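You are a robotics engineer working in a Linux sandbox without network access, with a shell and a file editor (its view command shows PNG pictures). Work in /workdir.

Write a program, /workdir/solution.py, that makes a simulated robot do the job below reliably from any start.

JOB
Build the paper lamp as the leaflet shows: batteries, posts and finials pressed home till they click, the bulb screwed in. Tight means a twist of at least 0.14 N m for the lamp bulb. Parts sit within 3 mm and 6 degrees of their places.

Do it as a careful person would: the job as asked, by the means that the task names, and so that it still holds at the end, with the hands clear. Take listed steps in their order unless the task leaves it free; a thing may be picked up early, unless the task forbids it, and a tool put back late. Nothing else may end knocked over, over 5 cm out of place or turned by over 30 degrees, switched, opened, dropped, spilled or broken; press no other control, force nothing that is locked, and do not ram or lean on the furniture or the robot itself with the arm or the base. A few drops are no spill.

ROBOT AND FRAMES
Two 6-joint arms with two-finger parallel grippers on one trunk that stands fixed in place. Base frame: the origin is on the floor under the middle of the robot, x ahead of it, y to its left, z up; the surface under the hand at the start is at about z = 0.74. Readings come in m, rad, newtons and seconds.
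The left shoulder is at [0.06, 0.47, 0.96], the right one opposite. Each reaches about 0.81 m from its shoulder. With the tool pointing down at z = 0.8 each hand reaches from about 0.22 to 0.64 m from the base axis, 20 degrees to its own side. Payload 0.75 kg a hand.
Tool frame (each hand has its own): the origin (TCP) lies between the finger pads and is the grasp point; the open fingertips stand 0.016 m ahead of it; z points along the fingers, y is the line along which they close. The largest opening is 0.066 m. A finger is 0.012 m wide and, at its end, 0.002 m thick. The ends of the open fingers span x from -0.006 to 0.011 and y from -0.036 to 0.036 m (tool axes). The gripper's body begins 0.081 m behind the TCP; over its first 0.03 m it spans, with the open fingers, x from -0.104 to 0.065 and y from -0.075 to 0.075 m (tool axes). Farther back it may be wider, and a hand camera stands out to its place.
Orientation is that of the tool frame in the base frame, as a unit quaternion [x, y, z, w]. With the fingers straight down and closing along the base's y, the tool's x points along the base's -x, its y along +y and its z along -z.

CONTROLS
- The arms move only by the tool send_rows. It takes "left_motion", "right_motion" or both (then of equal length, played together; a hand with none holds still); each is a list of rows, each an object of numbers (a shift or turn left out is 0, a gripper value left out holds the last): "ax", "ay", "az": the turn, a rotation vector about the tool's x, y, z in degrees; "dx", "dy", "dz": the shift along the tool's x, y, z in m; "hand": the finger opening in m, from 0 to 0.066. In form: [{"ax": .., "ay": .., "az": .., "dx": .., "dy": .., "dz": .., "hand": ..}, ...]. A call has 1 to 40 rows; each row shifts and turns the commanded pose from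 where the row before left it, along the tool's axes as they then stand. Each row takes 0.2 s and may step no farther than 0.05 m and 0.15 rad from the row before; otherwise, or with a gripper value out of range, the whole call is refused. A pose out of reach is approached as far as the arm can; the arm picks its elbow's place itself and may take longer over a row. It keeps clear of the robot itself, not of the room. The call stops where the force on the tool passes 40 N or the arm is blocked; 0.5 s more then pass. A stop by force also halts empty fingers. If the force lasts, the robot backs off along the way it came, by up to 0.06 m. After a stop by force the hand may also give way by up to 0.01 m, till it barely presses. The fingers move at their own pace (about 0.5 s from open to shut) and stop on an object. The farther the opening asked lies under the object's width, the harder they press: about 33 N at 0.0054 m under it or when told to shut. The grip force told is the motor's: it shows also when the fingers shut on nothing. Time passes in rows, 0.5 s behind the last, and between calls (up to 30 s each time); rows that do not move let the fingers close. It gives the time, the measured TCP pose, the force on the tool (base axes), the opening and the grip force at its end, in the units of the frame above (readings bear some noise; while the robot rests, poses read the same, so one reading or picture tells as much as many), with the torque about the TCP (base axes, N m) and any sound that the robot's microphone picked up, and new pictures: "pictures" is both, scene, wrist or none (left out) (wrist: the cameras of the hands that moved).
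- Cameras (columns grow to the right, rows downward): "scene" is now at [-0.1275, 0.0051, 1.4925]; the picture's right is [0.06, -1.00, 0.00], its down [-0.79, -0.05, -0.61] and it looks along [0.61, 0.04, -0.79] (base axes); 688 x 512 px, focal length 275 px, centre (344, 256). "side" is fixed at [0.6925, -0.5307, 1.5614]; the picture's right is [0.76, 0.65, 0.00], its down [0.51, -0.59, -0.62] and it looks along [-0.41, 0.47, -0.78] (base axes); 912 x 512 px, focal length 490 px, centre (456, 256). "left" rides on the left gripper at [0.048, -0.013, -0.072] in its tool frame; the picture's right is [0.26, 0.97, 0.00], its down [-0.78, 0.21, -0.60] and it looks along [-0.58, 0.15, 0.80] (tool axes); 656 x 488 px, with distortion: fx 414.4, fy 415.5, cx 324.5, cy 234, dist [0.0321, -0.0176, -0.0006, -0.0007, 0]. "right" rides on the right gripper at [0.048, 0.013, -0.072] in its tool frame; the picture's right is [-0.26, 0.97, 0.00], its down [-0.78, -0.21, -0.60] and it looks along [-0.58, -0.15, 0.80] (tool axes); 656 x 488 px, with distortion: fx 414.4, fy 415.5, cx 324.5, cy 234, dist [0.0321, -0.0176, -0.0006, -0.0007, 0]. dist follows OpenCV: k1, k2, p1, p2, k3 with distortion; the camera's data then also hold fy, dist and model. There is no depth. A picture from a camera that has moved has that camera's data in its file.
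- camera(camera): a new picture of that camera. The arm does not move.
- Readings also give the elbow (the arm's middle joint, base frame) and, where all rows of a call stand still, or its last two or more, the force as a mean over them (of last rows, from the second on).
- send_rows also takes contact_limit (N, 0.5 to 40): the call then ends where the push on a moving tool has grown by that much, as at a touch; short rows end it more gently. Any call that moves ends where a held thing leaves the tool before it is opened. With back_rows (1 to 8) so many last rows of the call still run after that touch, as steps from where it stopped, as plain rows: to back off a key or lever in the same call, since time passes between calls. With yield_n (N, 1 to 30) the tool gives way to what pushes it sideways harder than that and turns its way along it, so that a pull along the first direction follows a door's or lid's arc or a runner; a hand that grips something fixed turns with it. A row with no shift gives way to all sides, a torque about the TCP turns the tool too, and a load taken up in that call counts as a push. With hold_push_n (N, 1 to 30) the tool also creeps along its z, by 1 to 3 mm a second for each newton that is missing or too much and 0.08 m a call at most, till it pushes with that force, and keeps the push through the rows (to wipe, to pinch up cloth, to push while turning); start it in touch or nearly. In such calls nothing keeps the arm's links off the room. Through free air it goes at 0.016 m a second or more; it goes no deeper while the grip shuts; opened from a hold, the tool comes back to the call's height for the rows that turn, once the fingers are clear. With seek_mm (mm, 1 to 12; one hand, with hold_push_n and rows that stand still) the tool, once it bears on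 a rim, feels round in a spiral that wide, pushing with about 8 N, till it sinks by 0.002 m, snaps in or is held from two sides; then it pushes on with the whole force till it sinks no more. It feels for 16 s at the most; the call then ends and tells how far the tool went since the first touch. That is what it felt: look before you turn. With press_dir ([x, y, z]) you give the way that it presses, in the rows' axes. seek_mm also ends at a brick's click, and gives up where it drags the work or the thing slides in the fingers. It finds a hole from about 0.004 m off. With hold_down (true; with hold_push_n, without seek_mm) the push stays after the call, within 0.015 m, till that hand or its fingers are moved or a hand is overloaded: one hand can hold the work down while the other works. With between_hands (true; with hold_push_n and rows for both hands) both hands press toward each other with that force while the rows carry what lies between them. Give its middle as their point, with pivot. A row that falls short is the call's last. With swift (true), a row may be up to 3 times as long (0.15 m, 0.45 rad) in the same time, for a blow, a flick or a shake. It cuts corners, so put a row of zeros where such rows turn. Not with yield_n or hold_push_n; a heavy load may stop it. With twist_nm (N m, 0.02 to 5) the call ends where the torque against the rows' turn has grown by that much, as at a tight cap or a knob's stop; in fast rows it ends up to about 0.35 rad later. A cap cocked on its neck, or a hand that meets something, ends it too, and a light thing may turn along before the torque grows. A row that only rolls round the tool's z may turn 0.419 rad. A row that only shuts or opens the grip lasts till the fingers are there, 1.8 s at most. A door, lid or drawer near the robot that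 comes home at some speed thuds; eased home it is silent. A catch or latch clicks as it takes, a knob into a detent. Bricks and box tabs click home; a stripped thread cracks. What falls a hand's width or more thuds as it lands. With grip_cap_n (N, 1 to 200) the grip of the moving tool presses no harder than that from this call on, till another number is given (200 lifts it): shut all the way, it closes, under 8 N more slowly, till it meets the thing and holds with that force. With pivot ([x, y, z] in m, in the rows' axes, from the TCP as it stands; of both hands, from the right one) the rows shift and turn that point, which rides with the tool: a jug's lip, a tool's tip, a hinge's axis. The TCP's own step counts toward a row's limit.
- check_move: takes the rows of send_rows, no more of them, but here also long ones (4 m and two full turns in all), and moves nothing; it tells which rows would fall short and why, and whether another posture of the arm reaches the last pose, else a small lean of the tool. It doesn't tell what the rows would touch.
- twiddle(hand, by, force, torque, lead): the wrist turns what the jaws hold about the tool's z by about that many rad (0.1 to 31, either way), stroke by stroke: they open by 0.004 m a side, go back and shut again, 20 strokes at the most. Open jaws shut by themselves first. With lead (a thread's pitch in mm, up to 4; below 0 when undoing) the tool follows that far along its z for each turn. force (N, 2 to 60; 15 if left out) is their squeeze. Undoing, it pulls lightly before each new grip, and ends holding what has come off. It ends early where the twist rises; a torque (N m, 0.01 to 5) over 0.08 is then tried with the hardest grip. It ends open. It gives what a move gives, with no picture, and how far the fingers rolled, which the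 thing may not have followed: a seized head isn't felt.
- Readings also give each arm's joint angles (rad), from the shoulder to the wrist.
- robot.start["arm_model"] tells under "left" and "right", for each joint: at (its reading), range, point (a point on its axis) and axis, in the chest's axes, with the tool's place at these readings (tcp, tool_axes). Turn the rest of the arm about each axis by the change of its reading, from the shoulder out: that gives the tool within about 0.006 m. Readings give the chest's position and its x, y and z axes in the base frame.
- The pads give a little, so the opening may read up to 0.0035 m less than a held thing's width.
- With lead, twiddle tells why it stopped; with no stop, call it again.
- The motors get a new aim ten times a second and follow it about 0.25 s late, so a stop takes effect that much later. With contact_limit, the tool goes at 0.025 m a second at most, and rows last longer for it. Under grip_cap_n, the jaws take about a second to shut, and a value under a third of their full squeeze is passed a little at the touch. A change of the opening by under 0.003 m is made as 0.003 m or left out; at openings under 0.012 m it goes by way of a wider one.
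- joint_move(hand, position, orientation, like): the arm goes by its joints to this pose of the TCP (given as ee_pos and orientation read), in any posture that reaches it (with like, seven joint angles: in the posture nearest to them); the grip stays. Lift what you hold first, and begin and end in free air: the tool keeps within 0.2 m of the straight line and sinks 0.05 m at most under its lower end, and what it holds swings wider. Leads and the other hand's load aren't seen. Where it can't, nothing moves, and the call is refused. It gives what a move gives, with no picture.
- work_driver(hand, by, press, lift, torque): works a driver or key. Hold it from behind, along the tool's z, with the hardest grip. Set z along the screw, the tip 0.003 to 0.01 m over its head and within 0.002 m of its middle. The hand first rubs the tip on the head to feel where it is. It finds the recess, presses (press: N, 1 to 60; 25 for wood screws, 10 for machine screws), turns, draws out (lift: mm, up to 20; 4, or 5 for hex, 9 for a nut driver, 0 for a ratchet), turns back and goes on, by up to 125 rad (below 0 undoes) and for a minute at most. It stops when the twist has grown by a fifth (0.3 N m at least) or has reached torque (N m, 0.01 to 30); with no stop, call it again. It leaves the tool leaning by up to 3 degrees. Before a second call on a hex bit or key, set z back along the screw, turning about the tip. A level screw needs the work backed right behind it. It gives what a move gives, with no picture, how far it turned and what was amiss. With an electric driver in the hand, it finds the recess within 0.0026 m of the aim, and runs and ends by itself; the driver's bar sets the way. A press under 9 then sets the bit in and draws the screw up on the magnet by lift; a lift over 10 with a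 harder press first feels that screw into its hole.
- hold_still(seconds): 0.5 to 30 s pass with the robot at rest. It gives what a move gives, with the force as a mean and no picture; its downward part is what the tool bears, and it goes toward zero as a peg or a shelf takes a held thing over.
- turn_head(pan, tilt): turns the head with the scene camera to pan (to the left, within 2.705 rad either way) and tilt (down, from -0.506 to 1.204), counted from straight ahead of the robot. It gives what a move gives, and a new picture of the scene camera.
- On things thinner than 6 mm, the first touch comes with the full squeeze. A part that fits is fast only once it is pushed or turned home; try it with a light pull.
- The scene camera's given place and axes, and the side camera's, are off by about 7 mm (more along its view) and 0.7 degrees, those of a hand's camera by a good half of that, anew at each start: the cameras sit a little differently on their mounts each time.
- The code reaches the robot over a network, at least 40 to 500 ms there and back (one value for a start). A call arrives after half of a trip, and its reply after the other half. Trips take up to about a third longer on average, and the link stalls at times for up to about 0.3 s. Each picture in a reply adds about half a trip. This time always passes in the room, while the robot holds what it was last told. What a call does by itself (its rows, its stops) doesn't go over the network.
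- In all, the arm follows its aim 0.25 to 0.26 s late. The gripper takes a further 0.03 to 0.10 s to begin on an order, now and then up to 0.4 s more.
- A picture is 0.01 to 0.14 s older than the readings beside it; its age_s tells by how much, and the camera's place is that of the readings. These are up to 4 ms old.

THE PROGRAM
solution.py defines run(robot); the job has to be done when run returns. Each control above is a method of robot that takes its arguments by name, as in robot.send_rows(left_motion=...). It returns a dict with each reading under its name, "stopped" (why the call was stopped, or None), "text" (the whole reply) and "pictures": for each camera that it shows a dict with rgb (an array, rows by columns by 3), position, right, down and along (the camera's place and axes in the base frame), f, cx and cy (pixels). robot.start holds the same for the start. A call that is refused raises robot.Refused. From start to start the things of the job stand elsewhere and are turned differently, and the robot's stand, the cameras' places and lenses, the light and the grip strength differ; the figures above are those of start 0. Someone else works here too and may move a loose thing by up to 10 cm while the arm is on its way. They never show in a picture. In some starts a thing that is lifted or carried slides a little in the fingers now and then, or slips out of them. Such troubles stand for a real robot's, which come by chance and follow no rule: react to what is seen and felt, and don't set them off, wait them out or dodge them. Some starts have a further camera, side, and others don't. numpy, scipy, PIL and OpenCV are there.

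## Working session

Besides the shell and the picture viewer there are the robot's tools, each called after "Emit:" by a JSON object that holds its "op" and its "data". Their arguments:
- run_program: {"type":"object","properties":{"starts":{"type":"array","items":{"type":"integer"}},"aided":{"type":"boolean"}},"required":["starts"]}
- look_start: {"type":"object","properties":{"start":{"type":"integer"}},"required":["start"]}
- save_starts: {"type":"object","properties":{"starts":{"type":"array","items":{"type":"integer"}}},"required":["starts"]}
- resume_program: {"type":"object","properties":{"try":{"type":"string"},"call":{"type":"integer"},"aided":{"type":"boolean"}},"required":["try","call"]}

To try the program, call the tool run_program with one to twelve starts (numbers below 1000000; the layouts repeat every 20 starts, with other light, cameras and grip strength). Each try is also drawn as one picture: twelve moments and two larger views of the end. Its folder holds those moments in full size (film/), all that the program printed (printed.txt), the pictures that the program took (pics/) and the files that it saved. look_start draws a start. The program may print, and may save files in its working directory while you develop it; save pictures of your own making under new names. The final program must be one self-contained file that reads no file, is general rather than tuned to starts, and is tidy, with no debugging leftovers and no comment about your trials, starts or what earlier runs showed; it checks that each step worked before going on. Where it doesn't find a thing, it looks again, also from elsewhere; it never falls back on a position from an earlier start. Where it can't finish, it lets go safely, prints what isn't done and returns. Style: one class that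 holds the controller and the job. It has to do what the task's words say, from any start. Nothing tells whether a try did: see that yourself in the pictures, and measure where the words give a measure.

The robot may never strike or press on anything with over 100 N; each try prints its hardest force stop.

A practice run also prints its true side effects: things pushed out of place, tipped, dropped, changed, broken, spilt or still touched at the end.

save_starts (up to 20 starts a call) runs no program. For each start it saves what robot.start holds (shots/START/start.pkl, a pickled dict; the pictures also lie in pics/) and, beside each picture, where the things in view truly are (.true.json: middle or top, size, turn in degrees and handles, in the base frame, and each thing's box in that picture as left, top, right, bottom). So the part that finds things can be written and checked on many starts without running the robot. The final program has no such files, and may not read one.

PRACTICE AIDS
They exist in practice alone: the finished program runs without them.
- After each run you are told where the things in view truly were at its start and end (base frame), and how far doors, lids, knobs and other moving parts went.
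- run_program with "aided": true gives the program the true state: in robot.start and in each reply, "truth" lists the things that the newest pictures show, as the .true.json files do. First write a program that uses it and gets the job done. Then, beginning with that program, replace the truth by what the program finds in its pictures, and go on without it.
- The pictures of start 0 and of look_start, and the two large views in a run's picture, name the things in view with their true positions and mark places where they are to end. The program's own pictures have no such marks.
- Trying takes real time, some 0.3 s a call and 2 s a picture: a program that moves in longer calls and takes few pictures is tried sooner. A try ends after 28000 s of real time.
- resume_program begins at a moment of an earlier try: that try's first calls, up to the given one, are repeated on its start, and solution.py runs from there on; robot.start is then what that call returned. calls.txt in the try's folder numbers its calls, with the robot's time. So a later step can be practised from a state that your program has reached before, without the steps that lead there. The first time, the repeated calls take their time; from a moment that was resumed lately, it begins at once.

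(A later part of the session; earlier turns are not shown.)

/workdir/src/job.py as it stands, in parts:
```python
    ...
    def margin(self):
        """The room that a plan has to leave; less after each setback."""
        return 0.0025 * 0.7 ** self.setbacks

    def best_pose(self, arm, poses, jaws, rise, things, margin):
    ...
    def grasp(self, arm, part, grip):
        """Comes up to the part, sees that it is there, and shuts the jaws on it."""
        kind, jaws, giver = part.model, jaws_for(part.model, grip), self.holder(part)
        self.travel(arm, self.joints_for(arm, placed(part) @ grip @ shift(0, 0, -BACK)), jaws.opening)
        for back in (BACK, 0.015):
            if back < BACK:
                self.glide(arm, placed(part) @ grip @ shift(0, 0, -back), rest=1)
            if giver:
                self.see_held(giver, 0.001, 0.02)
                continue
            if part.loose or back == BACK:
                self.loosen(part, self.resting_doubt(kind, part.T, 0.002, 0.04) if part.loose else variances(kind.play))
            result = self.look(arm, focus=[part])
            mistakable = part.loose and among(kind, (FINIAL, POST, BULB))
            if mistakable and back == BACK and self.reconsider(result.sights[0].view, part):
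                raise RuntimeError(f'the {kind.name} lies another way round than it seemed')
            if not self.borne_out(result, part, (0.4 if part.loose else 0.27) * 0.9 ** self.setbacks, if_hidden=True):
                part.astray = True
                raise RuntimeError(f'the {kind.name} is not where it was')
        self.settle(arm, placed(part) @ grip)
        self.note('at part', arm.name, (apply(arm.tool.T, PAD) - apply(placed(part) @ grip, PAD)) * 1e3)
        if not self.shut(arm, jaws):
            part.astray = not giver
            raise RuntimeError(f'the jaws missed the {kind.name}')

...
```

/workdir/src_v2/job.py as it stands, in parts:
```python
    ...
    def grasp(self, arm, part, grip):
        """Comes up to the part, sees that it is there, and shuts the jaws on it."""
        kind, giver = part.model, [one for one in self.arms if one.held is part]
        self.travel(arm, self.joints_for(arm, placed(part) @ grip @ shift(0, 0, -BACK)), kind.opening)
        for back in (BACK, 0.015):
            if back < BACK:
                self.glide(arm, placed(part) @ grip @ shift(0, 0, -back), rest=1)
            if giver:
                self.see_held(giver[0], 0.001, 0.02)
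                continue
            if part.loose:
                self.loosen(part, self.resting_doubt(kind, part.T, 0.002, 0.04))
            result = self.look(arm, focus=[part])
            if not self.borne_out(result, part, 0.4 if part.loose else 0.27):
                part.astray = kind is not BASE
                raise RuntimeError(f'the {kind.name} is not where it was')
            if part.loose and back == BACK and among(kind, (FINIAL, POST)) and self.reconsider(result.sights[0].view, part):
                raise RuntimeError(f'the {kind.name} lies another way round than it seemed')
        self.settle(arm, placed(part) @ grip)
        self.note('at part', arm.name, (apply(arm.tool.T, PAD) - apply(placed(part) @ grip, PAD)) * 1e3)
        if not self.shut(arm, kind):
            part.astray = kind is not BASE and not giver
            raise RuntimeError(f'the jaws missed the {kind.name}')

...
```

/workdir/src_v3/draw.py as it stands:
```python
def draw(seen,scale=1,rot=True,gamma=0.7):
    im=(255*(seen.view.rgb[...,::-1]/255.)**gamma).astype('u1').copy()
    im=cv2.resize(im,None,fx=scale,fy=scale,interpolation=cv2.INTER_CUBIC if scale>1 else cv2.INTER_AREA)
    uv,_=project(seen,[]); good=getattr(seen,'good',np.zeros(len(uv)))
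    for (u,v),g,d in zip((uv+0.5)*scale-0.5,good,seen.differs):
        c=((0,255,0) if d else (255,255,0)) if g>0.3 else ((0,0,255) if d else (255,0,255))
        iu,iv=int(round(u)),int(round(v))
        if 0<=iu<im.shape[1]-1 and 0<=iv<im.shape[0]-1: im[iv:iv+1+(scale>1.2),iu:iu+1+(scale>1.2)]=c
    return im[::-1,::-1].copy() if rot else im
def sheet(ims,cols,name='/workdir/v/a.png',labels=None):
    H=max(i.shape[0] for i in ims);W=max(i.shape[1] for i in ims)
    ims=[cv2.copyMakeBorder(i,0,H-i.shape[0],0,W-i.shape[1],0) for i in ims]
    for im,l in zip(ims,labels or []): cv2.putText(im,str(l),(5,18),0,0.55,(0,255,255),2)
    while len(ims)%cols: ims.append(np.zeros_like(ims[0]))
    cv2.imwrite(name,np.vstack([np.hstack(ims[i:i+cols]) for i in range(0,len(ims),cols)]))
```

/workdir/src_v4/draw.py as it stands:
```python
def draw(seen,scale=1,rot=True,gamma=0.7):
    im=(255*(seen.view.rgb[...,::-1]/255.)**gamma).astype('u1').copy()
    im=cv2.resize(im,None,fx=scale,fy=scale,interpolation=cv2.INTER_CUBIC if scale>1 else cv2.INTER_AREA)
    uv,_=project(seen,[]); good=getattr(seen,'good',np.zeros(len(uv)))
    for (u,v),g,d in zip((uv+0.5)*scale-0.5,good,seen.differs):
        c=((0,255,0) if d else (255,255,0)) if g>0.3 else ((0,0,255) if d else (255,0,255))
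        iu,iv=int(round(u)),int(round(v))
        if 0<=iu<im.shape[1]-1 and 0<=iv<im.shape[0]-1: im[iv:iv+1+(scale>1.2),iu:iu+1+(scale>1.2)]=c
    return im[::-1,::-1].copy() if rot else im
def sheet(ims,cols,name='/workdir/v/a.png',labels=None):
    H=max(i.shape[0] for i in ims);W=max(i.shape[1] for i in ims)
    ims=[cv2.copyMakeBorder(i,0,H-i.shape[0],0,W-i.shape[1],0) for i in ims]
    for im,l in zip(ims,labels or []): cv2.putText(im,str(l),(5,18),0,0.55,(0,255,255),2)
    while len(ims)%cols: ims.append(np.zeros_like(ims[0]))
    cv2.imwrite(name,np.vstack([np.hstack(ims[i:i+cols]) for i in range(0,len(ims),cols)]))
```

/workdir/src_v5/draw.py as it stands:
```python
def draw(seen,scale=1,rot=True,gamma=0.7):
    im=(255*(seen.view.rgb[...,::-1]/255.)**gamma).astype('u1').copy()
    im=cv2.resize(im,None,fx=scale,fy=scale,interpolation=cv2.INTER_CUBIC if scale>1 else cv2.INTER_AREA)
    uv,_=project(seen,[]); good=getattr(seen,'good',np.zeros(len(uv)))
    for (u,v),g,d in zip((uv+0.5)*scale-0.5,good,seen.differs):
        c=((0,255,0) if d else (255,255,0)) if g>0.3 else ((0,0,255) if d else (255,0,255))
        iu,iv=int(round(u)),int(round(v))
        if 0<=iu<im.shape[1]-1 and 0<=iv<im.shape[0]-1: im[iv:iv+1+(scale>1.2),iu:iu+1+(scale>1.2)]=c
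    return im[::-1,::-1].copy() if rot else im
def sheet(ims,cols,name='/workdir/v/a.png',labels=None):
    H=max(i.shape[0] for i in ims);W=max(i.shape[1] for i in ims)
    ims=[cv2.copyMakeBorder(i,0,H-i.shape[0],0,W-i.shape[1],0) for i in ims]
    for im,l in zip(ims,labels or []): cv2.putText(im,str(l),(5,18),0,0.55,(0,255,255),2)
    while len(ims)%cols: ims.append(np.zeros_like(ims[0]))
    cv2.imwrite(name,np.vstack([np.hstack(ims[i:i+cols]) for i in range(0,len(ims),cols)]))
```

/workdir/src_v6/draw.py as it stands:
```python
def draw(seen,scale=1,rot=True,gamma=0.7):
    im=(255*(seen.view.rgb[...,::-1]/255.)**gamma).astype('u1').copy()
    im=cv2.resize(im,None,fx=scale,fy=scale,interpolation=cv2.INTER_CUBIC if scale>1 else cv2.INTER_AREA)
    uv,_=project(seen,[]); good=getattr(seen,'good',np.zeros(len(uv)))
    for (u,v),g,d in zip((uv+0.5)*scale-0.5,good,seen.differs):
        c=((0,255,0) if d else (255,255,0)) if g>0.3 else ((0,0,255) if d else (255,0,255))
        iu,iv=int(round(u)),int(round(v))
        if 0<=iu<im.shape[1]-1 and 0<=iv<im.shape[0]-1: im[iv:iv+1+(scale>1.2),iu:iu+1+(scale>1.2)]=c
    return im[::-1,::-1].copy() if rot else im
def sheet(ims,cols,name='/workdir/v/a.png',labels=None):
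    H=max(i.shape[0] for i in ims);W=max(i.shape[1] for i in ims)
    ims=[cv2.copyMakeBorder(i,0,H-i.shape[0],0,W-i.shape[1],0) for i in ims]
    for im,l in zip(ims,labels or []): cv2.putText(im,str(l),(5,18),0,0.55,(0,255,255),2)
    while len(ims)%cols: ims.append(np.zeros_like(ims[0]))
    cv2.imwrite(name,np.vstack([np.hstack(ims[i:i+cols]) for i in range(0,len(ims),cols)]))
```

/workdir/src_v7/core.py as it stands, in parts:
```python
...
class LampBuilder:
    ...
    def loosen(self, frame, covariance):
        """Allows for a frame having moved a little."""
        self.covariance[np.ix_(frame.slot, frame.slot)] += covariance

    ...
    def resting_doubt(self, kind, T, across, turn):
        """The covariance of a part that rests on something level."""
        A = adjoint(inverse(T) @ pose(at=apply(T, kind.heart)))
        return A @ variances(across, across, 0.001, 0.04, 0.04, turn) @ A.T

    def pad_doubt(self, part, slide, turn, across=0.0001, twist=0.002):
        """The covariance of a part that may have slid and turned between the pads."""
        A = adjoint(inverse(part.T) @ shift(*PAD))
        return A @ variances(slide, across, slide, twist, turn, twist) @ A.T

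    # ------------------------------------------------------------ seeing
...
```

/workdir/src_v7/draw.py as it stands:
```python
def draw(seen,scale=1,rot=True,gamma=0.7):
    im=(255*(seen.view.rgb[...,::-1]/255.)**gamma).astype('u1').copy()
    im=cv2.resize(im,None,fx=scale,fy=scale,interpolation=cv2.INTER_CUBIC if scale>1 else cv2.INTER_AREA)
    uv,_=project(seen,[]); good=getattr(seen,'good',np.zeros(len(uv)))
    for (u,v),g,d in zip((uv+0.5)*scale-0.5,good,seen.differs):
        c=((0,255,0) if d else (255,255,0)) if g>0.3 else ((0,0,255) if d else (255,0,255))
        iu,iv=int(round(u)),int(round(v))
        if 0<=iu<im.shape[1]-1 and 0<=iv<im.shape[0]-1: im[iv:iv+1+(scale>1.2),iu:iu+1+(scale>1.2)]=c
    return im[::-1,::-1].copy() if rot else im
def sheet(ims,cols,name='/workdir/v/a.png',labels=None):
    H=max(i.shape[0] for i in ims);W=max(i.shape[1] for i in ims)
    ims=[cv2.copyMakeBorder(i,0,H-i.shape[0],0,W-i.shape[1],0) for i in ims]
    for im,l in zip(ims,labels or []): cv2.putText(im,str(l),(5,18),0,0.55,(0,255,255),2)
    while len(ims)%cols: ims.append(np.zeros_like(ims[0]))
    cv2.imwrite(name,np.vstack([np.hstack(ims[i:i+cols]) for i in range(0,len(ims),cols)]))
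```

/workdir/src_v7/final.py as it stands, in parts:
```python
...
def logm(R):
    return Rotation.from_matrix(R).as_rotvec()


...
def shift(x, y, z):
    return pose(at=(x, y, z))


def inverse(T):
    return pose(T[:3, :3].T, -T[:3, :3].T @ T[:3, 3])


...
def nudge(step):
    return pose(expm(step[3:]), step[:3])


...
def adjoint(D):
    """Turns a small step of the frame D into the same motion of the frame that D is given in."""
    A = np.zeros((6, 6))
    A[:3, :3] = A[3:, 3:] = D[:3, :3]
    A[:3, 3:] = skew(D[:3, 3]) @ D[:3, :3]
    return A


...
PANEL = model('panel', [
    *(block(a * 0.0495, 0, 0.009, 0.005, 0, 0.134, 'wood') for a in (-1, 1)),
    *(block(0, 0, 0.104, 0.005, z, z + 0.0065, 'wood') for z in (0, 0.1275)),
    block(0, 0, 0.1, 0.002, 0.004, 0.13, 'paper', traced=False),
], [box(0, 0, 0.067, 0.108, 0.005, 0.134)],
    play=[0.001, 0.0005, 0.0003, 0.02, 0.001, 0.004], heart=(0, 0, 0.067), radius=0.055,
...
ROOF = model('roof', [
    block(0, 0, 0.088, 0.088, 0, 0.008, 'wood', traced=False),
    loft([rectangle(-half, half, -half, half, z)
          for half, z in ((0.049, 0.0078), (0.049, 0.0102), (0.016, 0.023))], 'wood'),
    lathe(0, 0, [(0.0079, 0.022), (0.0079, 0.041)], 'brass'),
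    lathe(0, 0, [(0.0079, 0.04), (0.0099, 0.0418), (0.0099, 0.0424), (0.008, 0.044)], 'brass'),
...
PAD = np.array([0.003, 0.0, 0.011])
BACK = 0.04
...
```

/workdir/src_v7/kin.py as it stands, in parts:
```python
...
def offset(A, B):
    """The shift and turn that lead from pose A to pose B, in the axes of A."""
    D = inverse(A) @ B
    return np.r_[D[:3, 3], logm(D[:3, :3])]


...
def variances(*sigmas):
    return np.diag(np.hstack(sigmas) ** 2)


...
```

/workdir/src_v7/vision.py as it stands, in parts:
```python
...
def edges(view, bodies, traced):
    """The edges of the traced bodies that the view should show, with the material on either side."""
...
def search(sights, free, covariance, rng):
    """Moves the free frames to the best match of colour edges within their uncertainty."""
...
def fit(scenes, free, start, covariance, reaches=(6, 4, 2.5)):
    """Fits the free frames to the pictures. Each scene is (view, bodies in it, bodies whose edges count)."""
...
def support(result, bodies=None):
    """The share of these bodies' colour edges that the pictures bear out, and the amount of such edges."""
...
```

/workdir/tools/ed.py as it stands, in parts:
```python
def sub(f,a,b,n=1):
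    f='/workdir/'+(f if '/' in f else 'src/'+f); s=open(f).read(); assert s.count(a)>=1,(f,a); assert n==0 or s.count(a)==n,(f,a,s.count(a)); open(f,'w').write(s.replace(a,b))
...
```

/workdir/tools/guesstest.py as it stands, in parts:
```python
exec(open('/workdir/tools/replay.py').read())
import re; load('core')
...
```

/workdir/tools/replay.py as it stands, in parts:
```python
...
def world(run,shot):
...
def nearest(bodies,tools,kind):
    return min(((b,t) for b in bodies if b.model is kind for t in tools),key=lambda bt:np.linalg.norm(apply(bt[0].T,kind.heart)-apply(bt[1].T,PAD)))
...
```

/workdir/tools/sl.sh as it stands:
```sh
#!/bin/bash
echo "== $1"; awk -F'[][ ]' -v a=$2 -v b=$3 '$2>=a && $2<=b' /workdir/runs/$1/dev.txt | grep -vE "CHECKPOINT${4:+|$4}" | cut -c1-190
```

```bash
cd /workdir; grep -n "def variances" -A5 src/kin.py src/vision.py; cat > /tmp/a6.py <<'E'
exec(open('/workdir/tools/replay.py').read())
rng=np.random.default_rng(0)
for run,shot in [('026_start416',s) for s in (131,132,134,135,138,141,144,156,159)]+[('026_start434',int(s)) for s in sys.argv[1:]]:
    views,bodies,tools=world(run,shot); part,tool=nearest(bodies,tools,PANEL)
    T0=part.T.copy(); scenes=[(v,v.bodies,[part]) for v in views]
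    s0=support(fit(scenes,[part],[T0],variances([1e-5]*3,[1e-4]*3)),[part]); out=[]
    for k in range(3):
        part.T=T0.copy(); cov=4*variances(PANEL.play)
        search([edges(*sc) for sc in scenes],[part],cov,rng)
        r=fit(scenes,[part],[T0],cov); out.append(f'{support(r,[part])[0]:.2f}/{support(r,[part])[1]:.0f} {(offset(T0,part.T)*1e3).round(0)}')
    print(run,shot,np.round(s0,2),*out)
E
tools/sl.sh 026_start434 465 480; python3 /tmp/a6.py
```

```text
src/kin.py:83:def variances(*sigmas):
src/kin.py-84-    return np.diag(np.hstack(sigmas) ** 2)
src/kin.py-85-
src/kin.py-86-
src/kin.py-87-# ---------------------------------------------------------------- the arms
src/kin.py-88-
== 026_start434
[465 858] see 110 l [-0.4, -0.3, -0.1, -0.0, -0.4, 0.5] r [-0.0, -0.1, -0.0, 0.1, 0.1, 0.2] 0.85/1436 post 0.75/285 [-0.3, 1.2, 0.6, 0.3, -2.2, -1.3]
[465 858] rival 0.7499 285.5 0.7492 286 [ 0.1  0.1  0.1  0.6 -0.3  5.4]
[465 858] misfit post [-0.   0.  -0.1] [  2.  -1. -11.]
[465 858] DONE post
[465 858] TAKE panel [-0.1599 -0.1511 -0.    ] left z [ 0.7833  0.     -0.6216] at [0.    0.    0.127] put_in 2.733
[470 883] see 111 l [-0.3, 0.2, -0.1, -0.5, -1.2, 0.2] 0.79/1032 panel 0.52/150 [0.1, 0.1, -0.0, -4.1, -0.1, 2.6]
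[472 886] see 112 l [0.1, 0.0, -0.1, 0.1, -0.1, 0.2] 0.74/796 panel 0.25/106 [-0.2, 0.1, 0.0, -0.3, 0.0, 0.0]
[472 886] SETBACK the panel is not where it was
[474 890] see 113 r [0.0, -0.0, -0.4, 0.1, 0.7, -0.5] 0.84/1106 panel 0.57/140 [0.1, 0.1, -0.0, -8.6, 6.3, -15.4]
[474 890] TAKE panel [-0.1599 -0.1504 -0.    ] left z [ 0.7833  0.     -0.6216] at [0.    0.    0.127] put_in 2.897
[479 924] see 114 l [-0.8, -0.1, -0.0, -0.3, -1.3, -0.7] 0.80/516 panel 0.54/133 [-0.3, -0.3, -0.2, -20.8, 1.1, 2.0]
026_start416 131 [ 0.46 90.29] 0.46/92 [-0.  0. -0.  1.  0.  1.] 0.46/92 [-0.  0. -0.  1.  0.  1.] 0.46/92 [-0.  0. -0.  1.  0.  1.]
026_start416 132 [  0.08 123.03] 0.12/70 [ 0. -0.  0. 53.  0.  1.] 0.52/107 [-0.  0.  0. 52.  0. 18.] 0.51/107 [-0.  0.  0. 52.  0. 18.]
026_start416 134 [ 0.57 90.02] 0.60/109 [-0.  0.  0.  5.  0.  6.] 0.62/107 [-0.  0.  0.  4.  0.  6.] 0.60/109 [-0.  0.  0.  5.  0.  6.]
026_start416 135 [  0.08 103.58] 0.55/103 [ 0.  0.  0. 60.  0. 14.] 0.10/67 [-0. -0. -0. 62.  0.  2.] 0.10/68 [ 0. -0. -0. 62.  0.  2.]
026_start416 138 [ 0.13 95.77] 0.33/72 [ 0. -0.  0. 67.  0.  6.] 0.32/73 [ 0. -0.  0. 67.  0.  6.] 0.38/92 [ 0. -0.  0. 67.  0.  7.]
026_start416 141 [  0.18 120.49] 0.16/95 [-1. -0. -0.  9. -0. -8.] 0.16/95 [-1. -0. -0.  9. -0. -8.] 0.16/95 [-1. -0. -0.  9. -0. -8.]
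026_start416 144 [  0.1  145.93] 0.18/94 [ 0. -0. -0. 39.  0.  5.] 0.52/118 [  1.   1.   0. -40.   0.   6.] 0.49/117 [  0.   1.   0. -40.   0.   3.]
026_start416 156 [  0.06 121.92] 0.55/106 [ 0.  0.  0. 51.  0. 19.] 0.54/106 [-0.  0. -0. 52.  0. 18.] 0.55/106 [ 0.  0.  0. 51.  0. 19.]
026_start416 159 [ 0.07 97.35] 0.34/76 [ 0. -0. -0. 81. -0.  9.] 0.35/73 [-0. -0. -0. 81. -0.  8.] 0.38/77 [-0. -0. -0. 81. -0.  9.]
```

```bash
cd /workdir; cat > /tmp/a7.py <<'E'
exec(open('/workdir/tools/replay.py').read())
exec(open('/workdir/src/draw.py').read())
ims=[];labs=[]
for run,shot in [('026_start416',s) for s in (134,135)]:
    views,bodies,tools=world(run,shot); part,tool=nearest(bodies,tools,PANEL)
    T0=part.T.copy(); scenes=[(v,v.bodies,[part]) for v in views]; print(logm(T0[:3,:3]))
    for d in (-0.045,0,0.055):
        part.T=T0@nudge(np.array([0,0,0,d,0,0])); S=part.T.copy()
        r=fit(scenes,[part],[S],variances([0.0005]*3,[0.004,0.001,0.008]))
        im=draw(r.sights[0],2); ims.append(im[480:976,330:850]); labs.append(f'{shot} {logm(part.T[:3,:3])[0]:.3f} {support(r,[part])[0]:.2f}/{support(r,[part])[1]:.0f}')
sheet(ims,3,labels=labs)
E
python3 /tmp/a7.py
```

```text
[-0.0217  0.0004  0.0043]
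[-0.0214  0.0016  0.0044]
```

View /workdir/v/a.png

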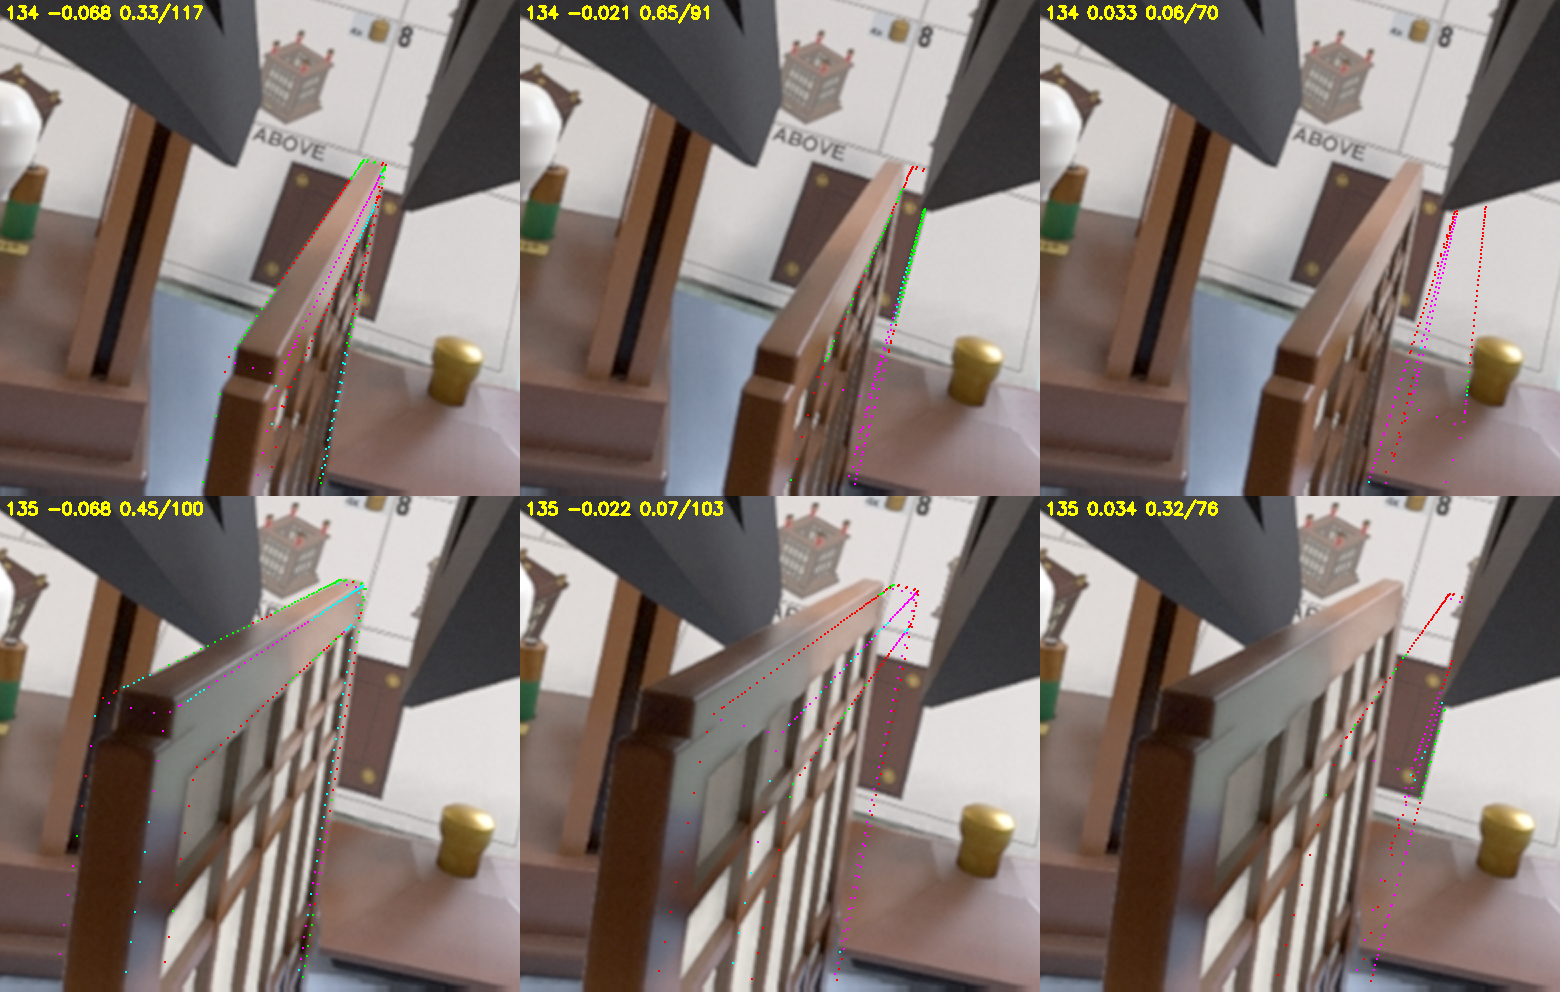

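```bash
cd /workdir; tools/sl.sh 026_start416 140 215 "rival" | cut -c1-175; tools/sl.sh 026_start416 285 312 "rival" | cut -c1-200
```

```text
== 026_start416
[140 300] see 37 l [-0.1, 0.0, -0.1, -0.1, -0.0, 0.4] 0.75/290 battery 0.88/65 [-0.8, 0.0, 0.2, 0.4, -25.3, -0.5]
[140 300] STEP lay_down left -1.638 
[143 318] see 38 l [0.1, -0.2, -0.0, 0.0, 0.2, 0.5] 0.86/106 battery 0.91/65 [0.2, 0.1, 0.2, 0.5, 18.6, -0.1]
[149 327] see 39 l [0.0, 0.1, -0.0, -0.2, 0.1, 0.2] 0.88/109 battery 0.99/63 [0.3, 1.0, -1.9, -0.1, 0.6, -1.4]
[149 327] TAKE battery [0.0128 0.3852 0.007 ] left z [ 0.7566 -0.2027 -0.6216] at [-0.0004  0.0001  0.0403] put_in 2.801
[153 340] see 40 l [0.2, 0.6, -0.5, -1.4, 0.6, -0.6] 0.66/158 battery 0.69/73 [0.0, -0.5, 0.4, 0.0, -1.1, 1.0]
[155 342] see 41 l [0.0, -0.0, -0.1, 0.1, -0.0, -0.1] 0.65/118 battery 0.76/78 [0.9, 0.1, -0.1, 3.8, 1.4, 0.2]
[158 347] at part left [ 0.8232 -1.4873  1.8051]
[159 348] closed 0.0129
[160 350] lift 0.015 [-1.1655  4.4286 13.1207] [19.1, -8.3, -9.5]
[161 352] lift 0.03 [-1.1715  2.4911 27.7157] [-4.1, 2.9, -7.5]
[162 352] see 42 l [0.3, -0.0, -0.1, 0.0, 0.5, -0.3] 0.69/119 battery 0.75/77 [-0.4, 0.5, -0.1, 2.5, -3.9, 0.4]
[162 352] STEP put_in left 1.512 0
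[167 365] see 43 l [0.2, 0.3, 0.1, -0.8, -0.2, -0.5] r [1.2, -0.5, 0.2, 0.8, 2.2, 0.1] 0.88/862 battery 0.79/119 [-0.4, -0.0, 0.2, -2.6, -7.7, -0.0]
[167 365] base share 0.95 360.8
[167 365] misfit battery [-2.3  2.6 42.3] [-6. -4.  8.]
[170 368] see 44 l [0.1, 0.0, 0.2, -0.1, -0.3, -0.0] r [0.1, 0.1, 0.0, -0.2, -0.2, -0.4] 0.86/838 battery 0.74/106 [0.1, -0.0, -0.0, -0.3, -1.0, -0.0]
[170 368] misfit battery [-0.1  0.3 28.6] [-5. -2. 15.]
[173 373] see 45 l [0.1, 0.2, 0.1, 0.3, -0.1, -0.1] r [0.1, 0.0, 0.0, -0.2, -0.2, -0.3] 0.84/880 battery 0.65/81 [-0.0, -0.0, 0.0, -0.7, -1.7, 0.0]
[173 373] misfit battery [ 0.9 -0.1 14.9] [-6. -7. 16.]
[176 376] see 46 l [0.0, -0.1, 0.0, 0.1, 0.0, -0.1] r [0.1, -0.1, 0.0, 0.0, -0.1, -0.1] 0.82/875 battery 0.42/76 [-0.4, 0.1, 0.6, 1.2, 6.0, -0.1]
[176 376] JUMP
[176 376] see 47 l [0.0, -0.0, 0.0, -0.0, 0.0, -0.0] r [0.0, -0.0, 0.0, -0.0, -0.1, -0.1] 0.84/884 battery 0.74/85 [-0.2, -0.2, -0.0, -2.6, 4.0, -0.0]
[176 376] misfit battery [ 0.9  0.3 12.4] [18. 70. 23.]
[176 376] STRAIGHTEN [-1.8723  3.3179 -0.    ]
[178 381] pressed 14 [19.2, -13.0, 12.1] [-0.41, -0.04, -0.29] False
[181 382] see 48 l [0.0, 0.2, 0.2, -0.1, -0.1, -0.0] r [0.1, -0.1, 0.0, 0.1, -0.0, -0.0] 0.81/862 battery 0.26/61 [-0.0, 0.0, -0.8, -0.2, -0.5, -0.0]
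[181 382] misfit battery [-6.4  0.6  5.8] [24. 75. 20.]
[181 382] RETRY
[184 386] see 49 l [-0.1, -0.0, 0.1, -0.2, -0.0, -0.2] r [-0.0, 0.0, 0.0, 0.0, -0.1, -0.1] 0.45/884 battery 0.43/100 [0.9, -0.2, -0.2, -1.2, -8.3, -0.1]
[184 386] JUMP
[184 386] see 50 l [-0.0, 0.0, 0.0, -0.1, -0.0, -0.0] r [-0.0, 0.0, 0.0, 0.0, -0.1, -0.1] 0.47/885 battery 0.63/101 [0.2, 0.2, 0.0, 1.8, -6.0, 0.0]
[184 386] SETBACK the battery does not go down
[184 386] misfit battery [-4.1  1.7 24.9] [ -9. -82.  25.]
[184 386] STEP put_in left -2.282 0
[190 395] see 51 l [-0.0, 0.1, -0.1, -0.2, -0.0, -0.3] r [-0.0, -0.0, 0.1, 0.3, 0.1, 0.1] 0.56/937 battery 0.81/121 [0.6, 0.0, 0.3, -3.1, -27.6, 0.1]
[190 395] base share 0.2465 399.4
[190 395] SETBACK the base is not where it was
[190 395] misfit battery [-1.6 -0.8 39.8] [ -1. -20.   5.]
[193 406] see 52 r [-0.9, 0.6, 0.2, -1.5, -0.4, -1.4] 0.85/687 base 0.99/354 [-0.7, 4.2, 0.0, -0.0, 0.0, 27.6]
[193 406] base [-0.0015  0.0044  0.0003] [ 0.0002 -0.0006  0.3975]
[193 406] STEP lay_down left -1.595 
[195 418] see 53 l [0.0, 0.4, -0.2, -0.7, -0.4, -0.0] 0.75/298 battery 0.81/85 [0.1, 0.1, 0.1, 0.4, -6.9, 0.1]
[201 426] see 54 l [0.0, -0.2, -0.2, -0.1, -0.2, 0.5] 0.77/283 battery 0.71/81 [-0.1, -1.2, 1.0, 5.5, -11.5, 0.1]
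[201 426] TAKE battery [-0.2122  0.2023  0.0068] left z [ 0.6929 -0.1857 -0.6967] at [-0.0003  0.0001  0.0403] put_in 3.755
[204 434] see 55 l [0.1, -0.0, -0.1, -0.0, -0.1, 0.1] 0.77/257 battery 0.72/79 [-0.0, 0.1, 0.1, -0.8, -4.0, -0.7]
[206 436] see 56 l [0.1, 0.3, 0.2, 0.1, -0.2, -0.1] 0.71/239 battery 0.71/88 [0.8, -0.1, -0.3, -7.5, -4.7, -3.7]
[207 438] at part left [ 0.5449 -0.498   0.6165]
[208 439] closed 0.0129
[209 441] lift 0.015 [-0.1339  0.9138 12.6378] [7.9, -13.3, -8.9]
[210 443] lift 0.03 [-0.6817  0.3723 29.5317] [5.5, -10.2, -10.2]
[211 443] see 57 l [0.0, 0.1, -0.1, -0.2, 0.0, -0.0] 0.73/299 battery 0.79/84 [-1.0, -0.0, -0.4, -7.2, 5.6, 0.1]
[211 443] STEP put_in left 1.65 0
== 026_start416
[287 590] closed 0.0386
[287 590] misfit bulb [ 0.7 -0.1  7.4] [-3. -0.  0.]
[288 595] stroke 15 0.09496 [-26.3, 16.4, 7.0] [-0.24 -0.6   0.25] 0.0386 q2 0.5463 base [-0.0024  0.0067] 0.3922
[292 601] see 76 l [0.1, 0.0, 0.1, -0.3, 0.2, -0.2] 0.72/434 base 0.94/190 [-0.1, 0.8, 0.0, -0.0, -0.0, -2.2] bulb 0.29/101 [0.1, -0.0, 0.1, -0.6, -3.4, 0.3]
[296 607] closed 0.0383
[296 607] misfit bulb [ 0.8 -0.1  6.5] [-4. -4.  1.]
[297 612] stroke 15 0.09457 [-26.2, 17.3, 6.8] [-0.23 -0.51  0.23] 0.0383 q2 0.5301 base [-0.0028  0.0074] 0.39
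[299 614] REPLY send_rows stopped in row 1 (left hand): the force on the tool passed its limit at 40 N (the readings are from after the stop); the commanded pose is now the measured one
[300 616] REPLY send_rows stopped in row 4 (left hand): the held thing left the tool; the commanded pose is now the measured one
[300 616] SETBACK the left arm was stopped
[303 621] misfit bulb [ 0.8 -0.1  5.5] [-4. -4.  1.]
[306 628] see 77 l [0.1, -0.2, 0.1, -0.5, 0.3, -0.1] 0.84/532 bulb 0.49/94 [0.1, 0.1, 1.1, 0.0, -4.8, -0.2]
[308 630] see 78 l [-0.1, -0.1, -0.0, -0.0, 0.0, 0.1] 0.84/467 bulb 0.51/94 [0.0, -0.0, 0.1, -0.6, -3.2, 0.5]
[311 635] at part left [ 2.0516 -0.7749  3.0892]
[312 636] closed 0.0386
[312 636] misfit bulb [0.1 0.  6.6] [-1. -8.  0.]
```

```bash
cd /workdir; grep -n "def slack" -B3 -A6 src/kin.py; grep -n "LIMITS\|RANGE" src/kin.py | head; cat tools/ed.py; cat tools/dryall.sh
```

```text
149-    return np.outer((-1, 1), FRICTION[0] + FRICTION[1] * np.abs(weight)) - SAG[0] - SAG[1] * weight
150-
151-
152:def slack(q):
153-    """How far the joints are from the ends of their useful range."""
154-    return min((q - LOWEST).min(), (HIGHEST - q).min())
155-
156-
157-def tool_axes(heading, lean):
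158-    """Fingers that close level and lean from straight down toward the heading, with the camera below them."""
def sub(f,a,b,n=1):
    f='/workdir/'+(f if '/' in f else 'src/'+f); s=open(f).read(); assert s.count(a)>=1,(f,a); assert n==0 or s.count(a)==n,(f,a,s.count(a)); open(f,'w').write(s.replace(a,b))
def between(f,a,b,new):
    f='/workdir/src/'+f; s=open(f).read(); i=s.index(a); j=s.index(b,i); open(f,'w').write(s[:i]+new+s[j:])
#!/bin/bash
# dryall.sh "starts"
cd /workdir
echo $1 | tr ' ' '\n' | xargs -P2 -I{} sh -c "python3 tools/dry.py {} 1 >/dev/null 2>&1"
for k in $1; do f=/tmp/dry/start$k/dev.txt; echo "$k: $(grep -c DONE $f) done $(grep -c TAKE $f) takes $(grep -c 'STEP lay' $f) lay $(grep -c 'STEP pass' $f) pass $(grep -c 'no observer' $f) noobs $(grep -c ROOM $f) room | $(grep -E '^[A-Za-z]*Error' $f) $(grep SETBACK $f | cut -d' ' -f4- | uniq -c | tr -s ' \n' ' ') | $(grep pics $f) $(tail -1 $f | cut -d' ' -f3-4)"; done
```

```bash
cd /workdir; python3 - <<'E'
exec(open('/workdir/tools/ed.py').read())
sub('core.py','''        """The covariance of a part that may have slid and turned between the pads."""
        A = adjoint(inverse(part.T) @ shift(*PAD))
        return A @ variances(slide, across, slide, twist, turn, twist) @ A.T
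''','''        """The covariance of a part that may have slid and turned between the pads; the roof also round its knob."""
        A = adjoint(inverse(part.T) @ shift(*PAD))
        spin = variances(np.zeros(5), turn * (part.model is ROOF))
        return A @ variances(slide, across, slide, twist, turn, twist) @ A.T + spin
''')
sub('job.py','''            if part.loose or back == BACK:
                self.loosen(part, self.resting_doubt(kind, part.T, 0.002, 0.04) if part.loose else variances(kind.play))
''','''            if part.loose:
                self.loosen(part, self.resting_doubt(kind, part.T, 0.002, 0.04))
            elif back == BACK and not self.setbacks:
                self.loosen(part, variances(kind.play))
''')
sub('job.py','''        """The room that a plan has to leave; less after each setback."""
        return 0.0025 * 0.7 ** self.setbacks
''','''        """The room that a plan has to leave; less after each setback, till in the end a finger may brush past."""
        return 0.0025 * 0.7 ** self.setbacks - 0.0003 * max(self.setbacks - 7, 0)
''')
E
./build.sh full; tools/dryall.sh "3 17"
```

```text
3: 17 done 19 takes 2 lay 2 pass 0 noobs 1 room |   | [486 1245] pics 316 cpu 90.54
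17: 17 done 19 takes 2 lay 2 pass 0 noobs 1 room |   | [531 1303] pics 335 cpu 91.97
```

```bash
cd /workdir; cat src/dev.py | cut -c1-220; cat build.sh; cat src/full.py; grep CHECKPOINT runs/026_start409/dev.txt | tail -8; grep CHECKPOINT runs/026_start416/dev.txt | sed -n 20,34p
```

```text
import sys, time, pickle, os, traceback
cv2.setNumThreads(1)
np.set_printoptions(precision=4,suppress=True,linewidth=220)
def fmt(x):
    if isinstance(x,(float,np.floating)): return f'{x:.4g}'
    if isinstance(x,np.ndarray): return np.array2string(x,precision=4,separator=' ')
    return str(x)
LIMIT=2700
class Spy:
    def __init__(s,r): s.r=r; s.n=0; s.b=None
    def __getattr__(s,k):
        f=getattr(s.r,k)
        if k in('start','Refused') or not callable(f): return f
        def g(**a):
            s.n+=1; s.last=r=f(**a)
            if s.b is not None:
                s.b.clock=r.get('clock',s.b.clock)
                extra=[l for l in r.get('text','').split('\n') if l.strip() and not l.startswith(('left_','right_','chest','head','clock','left joints','right joints'))]
                if k in('camera','joint_move','turn_head'): extra=[l for l in extra if 'heard' in l or 'stop' in l]
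                extra=[l for l in extra if 'stops so far' not in l]
                if extra: s.b.note('REPLY',k,'|'.join(extra)[:260])
            return r
        return g
class Dev(LampBuilder):
    def __init__(self,robot):
        self.out=open('dev.txt','w',buffering=1); self.log=[]; self.clock=0; self.calls=0; self.shot=0; self.t0=time.time(); self.overlays=True; self.pending=None
        super().__init__(Spy(robot)); self.robot.b=self
    def note(self,*a): print(f'[{self.robot.n} {self.clock:.0f}]',*map(fmt,a),file=self.out)
    def note_misfit(self,kind,D):
        s=(self.robot.n,kind.name,D[:3,3].round(5).tolist())
        if np.hypot(*D[:2,3])<0.02 and s!=vars(self).get('last_misfit'): self.note('misfit',kind.name,(D[:3,3]*1e3).round(1),(logm(D[:3,:3])*1e3).round(0))
        self.last_misfit=s
    def note_play(self,arm,path,free): self.pending=dict(path=np.array(path),free=free,learnt=arm.learnt.copy())
    def send(self,arm,rows,**o):
        q0=arm.joints.copy(); aim=arm.aim.copy(); pend,self.pending=self.pending,None
        r=super().send(arm,rows,**o); self.reply=r
        self.log.append(dict(h=arm.name,n=self.robot.n,q0=q0,aim0=aim,rows=rows,q=arm.joints.copy(),o=o,T=arm.tool.T.copy(),play=pend,r={k:v for k,v in r.items() if k!='pictures'}))
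        return r
    def measure_mount(self,arm):
        super().measure_mount(arm); self.note('mount',arm.name,(offset(arm.mount,arm.camera.T)*1e3).round(1))
    def snap(self,arm):
        v=super().snap(arm); v.call=self.robot.n; return v
    def register(self,views,focus=()):
        T0=[v.arm.tool.T.copy() for v in views]; F0=[p.T.copy() for p in focus]
        r=super().register(views,focus); self.shot+=1
        self.note('see',self.shot,*[f'{v.arm.name[0]} {(offset(T,v.arm.tool.T)*1e3).round(1).tolist()}' for v,T in zip(views,T0)],'%.2f/%d'%support(r),*[f'{p.model.name} {"%.2f/%d"%support(r,[p])} {(offset(T,p.T)*1e3).ro
        if self.overlays:
            for seen in r.sights: cv2.imwrite(f'see{self.shot:03d}_{seen.view.arm.name}.jpg',draw(seen,1.5),[1,85])
        self.log.append(dict(shot=self.shot,views=[dict(call=v.call,h=v.arm.name,C=placed(v.camera),bodies=[(b.model.name,placed(b)) for b in self.bodies()]) for i,v in enumerate(views)]))
        return r
    def save(self):
        import resource
        self.note('cpu',time.process_time(),'real',time.time()-self.t0,'MB',resource.getrusage(0).ru_maxrss//1024)
        pickle.dump(self.log,open('log.pkl','wb'))
    def checkpoint(self,name):
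        self.calls=self.robot.n
        d={k:v for k,v in vars(self).items() if k not in('robot','out','log')}
        models={id(m):k for k,m in globals().items() if isinstance(m,Record) and hasattr(m,'boxes')}; models.update({id(m):f'FINGERS[{i}]' for i,m in enumerate(FINGERS)})
        class P(pickle.Pickler):
            def persistent_id(s,o): return models.get(id(o))
        with open(f'state_{name}.pkl','wb') as f: P(f).dump(d)
        self.note('CHECKPOINT',name,'call',self.calls)
    def advance(self,kind,seat):
        if self.clock>LIMIT: raise TimeoutError('dev limit')
        self.checkpoint(str(self.robot.n)); return super().advance(kind,seat)
    @classmethod
    def restore(cls,robot,path):
        class U(pickle.Unpickler):
            def persistent_load(s,k): return eval(k)
        self=cls.__new__(cls); vars(self).update(U(open(path,'rb')).load())
        for arm in self.arms: vars(arm).setdefault('drift',np.inf)
        self.robot=Spy(robot); self.robot.n=self.calls; self.robot.b=self; self.out=open('dev.txt','w',buffering=1); self.log=[]; self.t0=time.time()
        return self
def guarded(b,f):
    try: f(b)
    except Exception: b.note(traceback.format_exc()); print(traceback.format_exc()[-300:])
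    b.save()
#!/bin/bash
# build.sh exp -> solution.py with dev harness
cd /workdir/src; cat kin.py vision.py model.py ways.py core.py $( [ -f job.py ] && echo job.py ) draw.py dev.py $(for f in "$@"; do echo $f.py; done) > ../solution.py; python3 -c "import ast;ast.parse(open('../solution.py').read())"
def run(robot): guarded(Dev(robot),Dev.build)
[878 1379] CHECKPOINT 878 call 878
[891 1403] CHECKPOINT 891 call 891
[971 1491] CHECKPOINT 971 call 971
[1052 1568] CHECKPOINT 1052 call 1052
[1062 1592] CHECKPOINT 1062 call 1062
[1072 1604] CHECKPOINT 1072 call 1072
[1157 1693] CHECKPOINT 1157 call 1157
[1183 1722] CHECKPOINT 1183 call 1183
[381 778] CHECKPOINT 381 call 381
[408 821] CHECKPOINT 408 call 408
[408 821] CHECKPOINT 408 call 408
[420 851] CHECKPOINT 420 call 420
[462 911] CHECKPOINT 462 call 462
[462 911] CHECKPOINT 462 call 462
[474 946] CHECKPOINT 474 call 474
[498 988] CHECKPOINT 498 call 498
[498 988] CHECKPOINT 498 call 498
[509 1016] CHECKPOINT 509 call 509
[535 1054] CHECKPOINT 535 call 535
[535 1054] CHECKPOINT 535 call 535
[542 1084] CHECKPOINT 542 call 542
[550 1110] CHECKPOINT 550 call 550
[557 1138] CHECKPOINT 557 call 557
```

```bash
cd /workdir; for r in runs/01[5-9]_* runs/02[0-6]_*; do s=$(grep -h "slipped" $r/printed.txt 2>/dev/null | sed 's/Setback: the //; s/ slipped.*//' | tr '\n' ' '); [ -n "$s" ] && echo -n "$(basename $r): $s; "; done; echo; ls -d runs/01[5-9]_* runs/02[0-6]_* | wc -l; cat runs/02[2-6]_*/printed.txt | sort | uniq -c | sort -rn | head -30
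```

```text
019_start137: battery battery ; 020_start145: battery ; 020_start158: post ; 022_start208: battery ; 022_start212: finial ; 022_start216: battery ; 023_start304: battery battery ; 023_start314: battery ; 023_start318: battery battery panel ; 026_start410: battery ; 026_start427: roof ; 
79
     35 The lamp is built.
     16 Setback: the panel is not where it was.
     16 Setback: the finial lies another way round than it seemed.
      9 Setback: no battery is within reach.
      8 Setback: the battery slipped out of the jaws.
      6 Setback: the roof does not go in.
      5 Setback: the battery is not where it was.
      4 Setback: the finial does not go in.
      3 [('lamp battery', [0.304, 0.046, 0.756], 90), ('lamp battery', [0.529, 0.019, 0.786], 1)]
      3 [('lamp battery', [0.304, 0.046, 0.756], 90), ('lamp battery', [0.529, 0.018, 0.785], 2)]
      3 Setback: the right arm was stopped.
      3 Setback: the bulb lies another way round than it seemed.
      2 Setback: the right arm fell short.
      2 Setback: the post is not where it was.
      2 Setback: the panel does not go in.
      2 Setback: the finial is not where it was.
      2 Setback: the bulb is not where it was.
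      2 Setback: the bulb does not go in.
      2 Setback: the battery does not go down.
      1 []
      1 ['left_force: [-4.6, 2.7, 2.6]', 'left_mean force: [-4.26, 2.67, 3.28]', 'left_grip_force: 0.0', 'right_force: [16.9, 17.9, 26.3]', 'right_mean force: [17.26, 18.06, 26.97]', 'right_grip_force: 29.4', 'heard: snap']
      1 Setback: the roof slipped out of the jaws.
      1 Setback: the panel slipped out of the jaws.
      1 Setback: the left arm was stopped.
      1 Setback: the finial slipped out of the jaws.
      1 Setback: the battery sticks.
      1 Setback: the battery has turned in the jaws.
      1 Setback: the base is not where it was.
      1 Setback: no finial is within reach.
```

```bash
cd /workdir; cat runs/020_start158/printed.txt | uniq -c; grep -nE "SETBACK|TAKE|STEP|DONE" runs/020_start158/dev.txt | tail -22 | cut -c1-170; grep -B12 "post slipped" runs/020_start158/dev.txt | cut -c1-200; ls runs | grep ^021
```

```text
      1 Setback: the post slipped out of the jaws.
      5 Setback: the base is not where it was.
      7 Setback: no way leads on with the post.
      1 Setback: post 2 could not be put in.
      1 Not put in: 3 x post, 4 x panel, 1 x frame, 4 x finial, 1 x roof.
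292:[353 613] TAKE post [-0.155  0.345  0.001] left z [-0.7174  0.     -0.6967] at [-0.0029  0.      0.0672] put_in 3.599
302:[364 641] STEP put_in left 1.787 0
330:[390 686] SETBACK the post slipped out of the jaws
357:[442 797] TAKE post [-0.1549  0.2152  0.0014] left z [ 0.      0.7174 -0.6967] at [0.     0.0029 0.0672] put_in 3.696
367:[455 824] STEP put_in left 1.815 0
371:[460 836] SETBACK the base is not where it was
376:[464 855] STEP put_in left -2.572 0
381:[471 878] SETBACK the base is not where it was
386:[474 894] STEP put_in left -6.667 0
390:[481 918] SETBACK the base is not where it was
395:[485 939] STEP put_in left -10.45 0
399:[492 965] SETBACK the base is not where it was
404:[495 980] STEP put_in left -14.9 0
409:[501 999] SETBACK the base is not where it was
414:[503 1006] SETBACK no way leads on with the post
417:[503 1006] SETBACK no way leads on with the post
420:[503 1006] SETBACK no way leads on with the post
423:[503 1006] SETBACK no way leads on with the post
426:[503 1006] SETBACK no way leads on with the post
429:[503 1006] SETBACK no way leads on with the post
432:[503 1006] SETBACK no way leads on with the post
433:[503 1006] SETBACK post 2 could not be put in
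[380 672] misfit post [-0.2 -2.4  4.3] [  8. 107.  -3.]
[380 672] misfit post [-0.2 -2.4  4.3] [  8. 107.  -3.]
[381 676] pressed 12 [7.9, -8.0, 16.9] [-0.39, -0.22, -0.19] False
[384 677] see 93 l [0.1, 0.1, 0.1, -0.1, 0.2, -0.2] r [0.0, -0.0, 0.0, -0.1, -0.1, -0.0] 0.78/994 post 0.56/258 [-0.2, 0.1, 0.2, 0.7, -0.3, 0.5]
[384 677] rival 0.5564 258.4 0.5853 250.3 [-0.  -0.   0.4 -0.5 -0.  -0.4]
[384 677] misfit post [ 0.1 -2.7  4.5] [ 20. 114.  -4.]
[385 680] pressed 16.2 [14.1, -14.7, 19.6] [-0.16, -0.31, -0.1] False
[388 682] see 94 l [0.1, 0.1, -0.0, -0.1, 0.6, -0.0] r [0.1, -0.0, 0.0, -0.2, -0.1, 0.1] 0.75/1019 post 0.49/281 [-1.9, 0.0, 0.1, 0.9, -5.2, 0.8]
[388 682] rival 0.4892 281.7 0.515 279.1 [-0.2 -0.   2.9 -0.6  0.2 -0.7]
[388 682] misfit post [-0.2 -2.6  1.2] [ 30. 110.  -6.]
[389 685] REPLY send_rows stopped in row 6 (left hand): the held thing left the tool; the commanded pose is now the measured one
[389 685] pressed 20.4 [-3.7, 5.2, 1.8] [-0.23, -0.15, -0.25] False
[390 686] SETBACK the post slipped out of the jaws
021_start153
```

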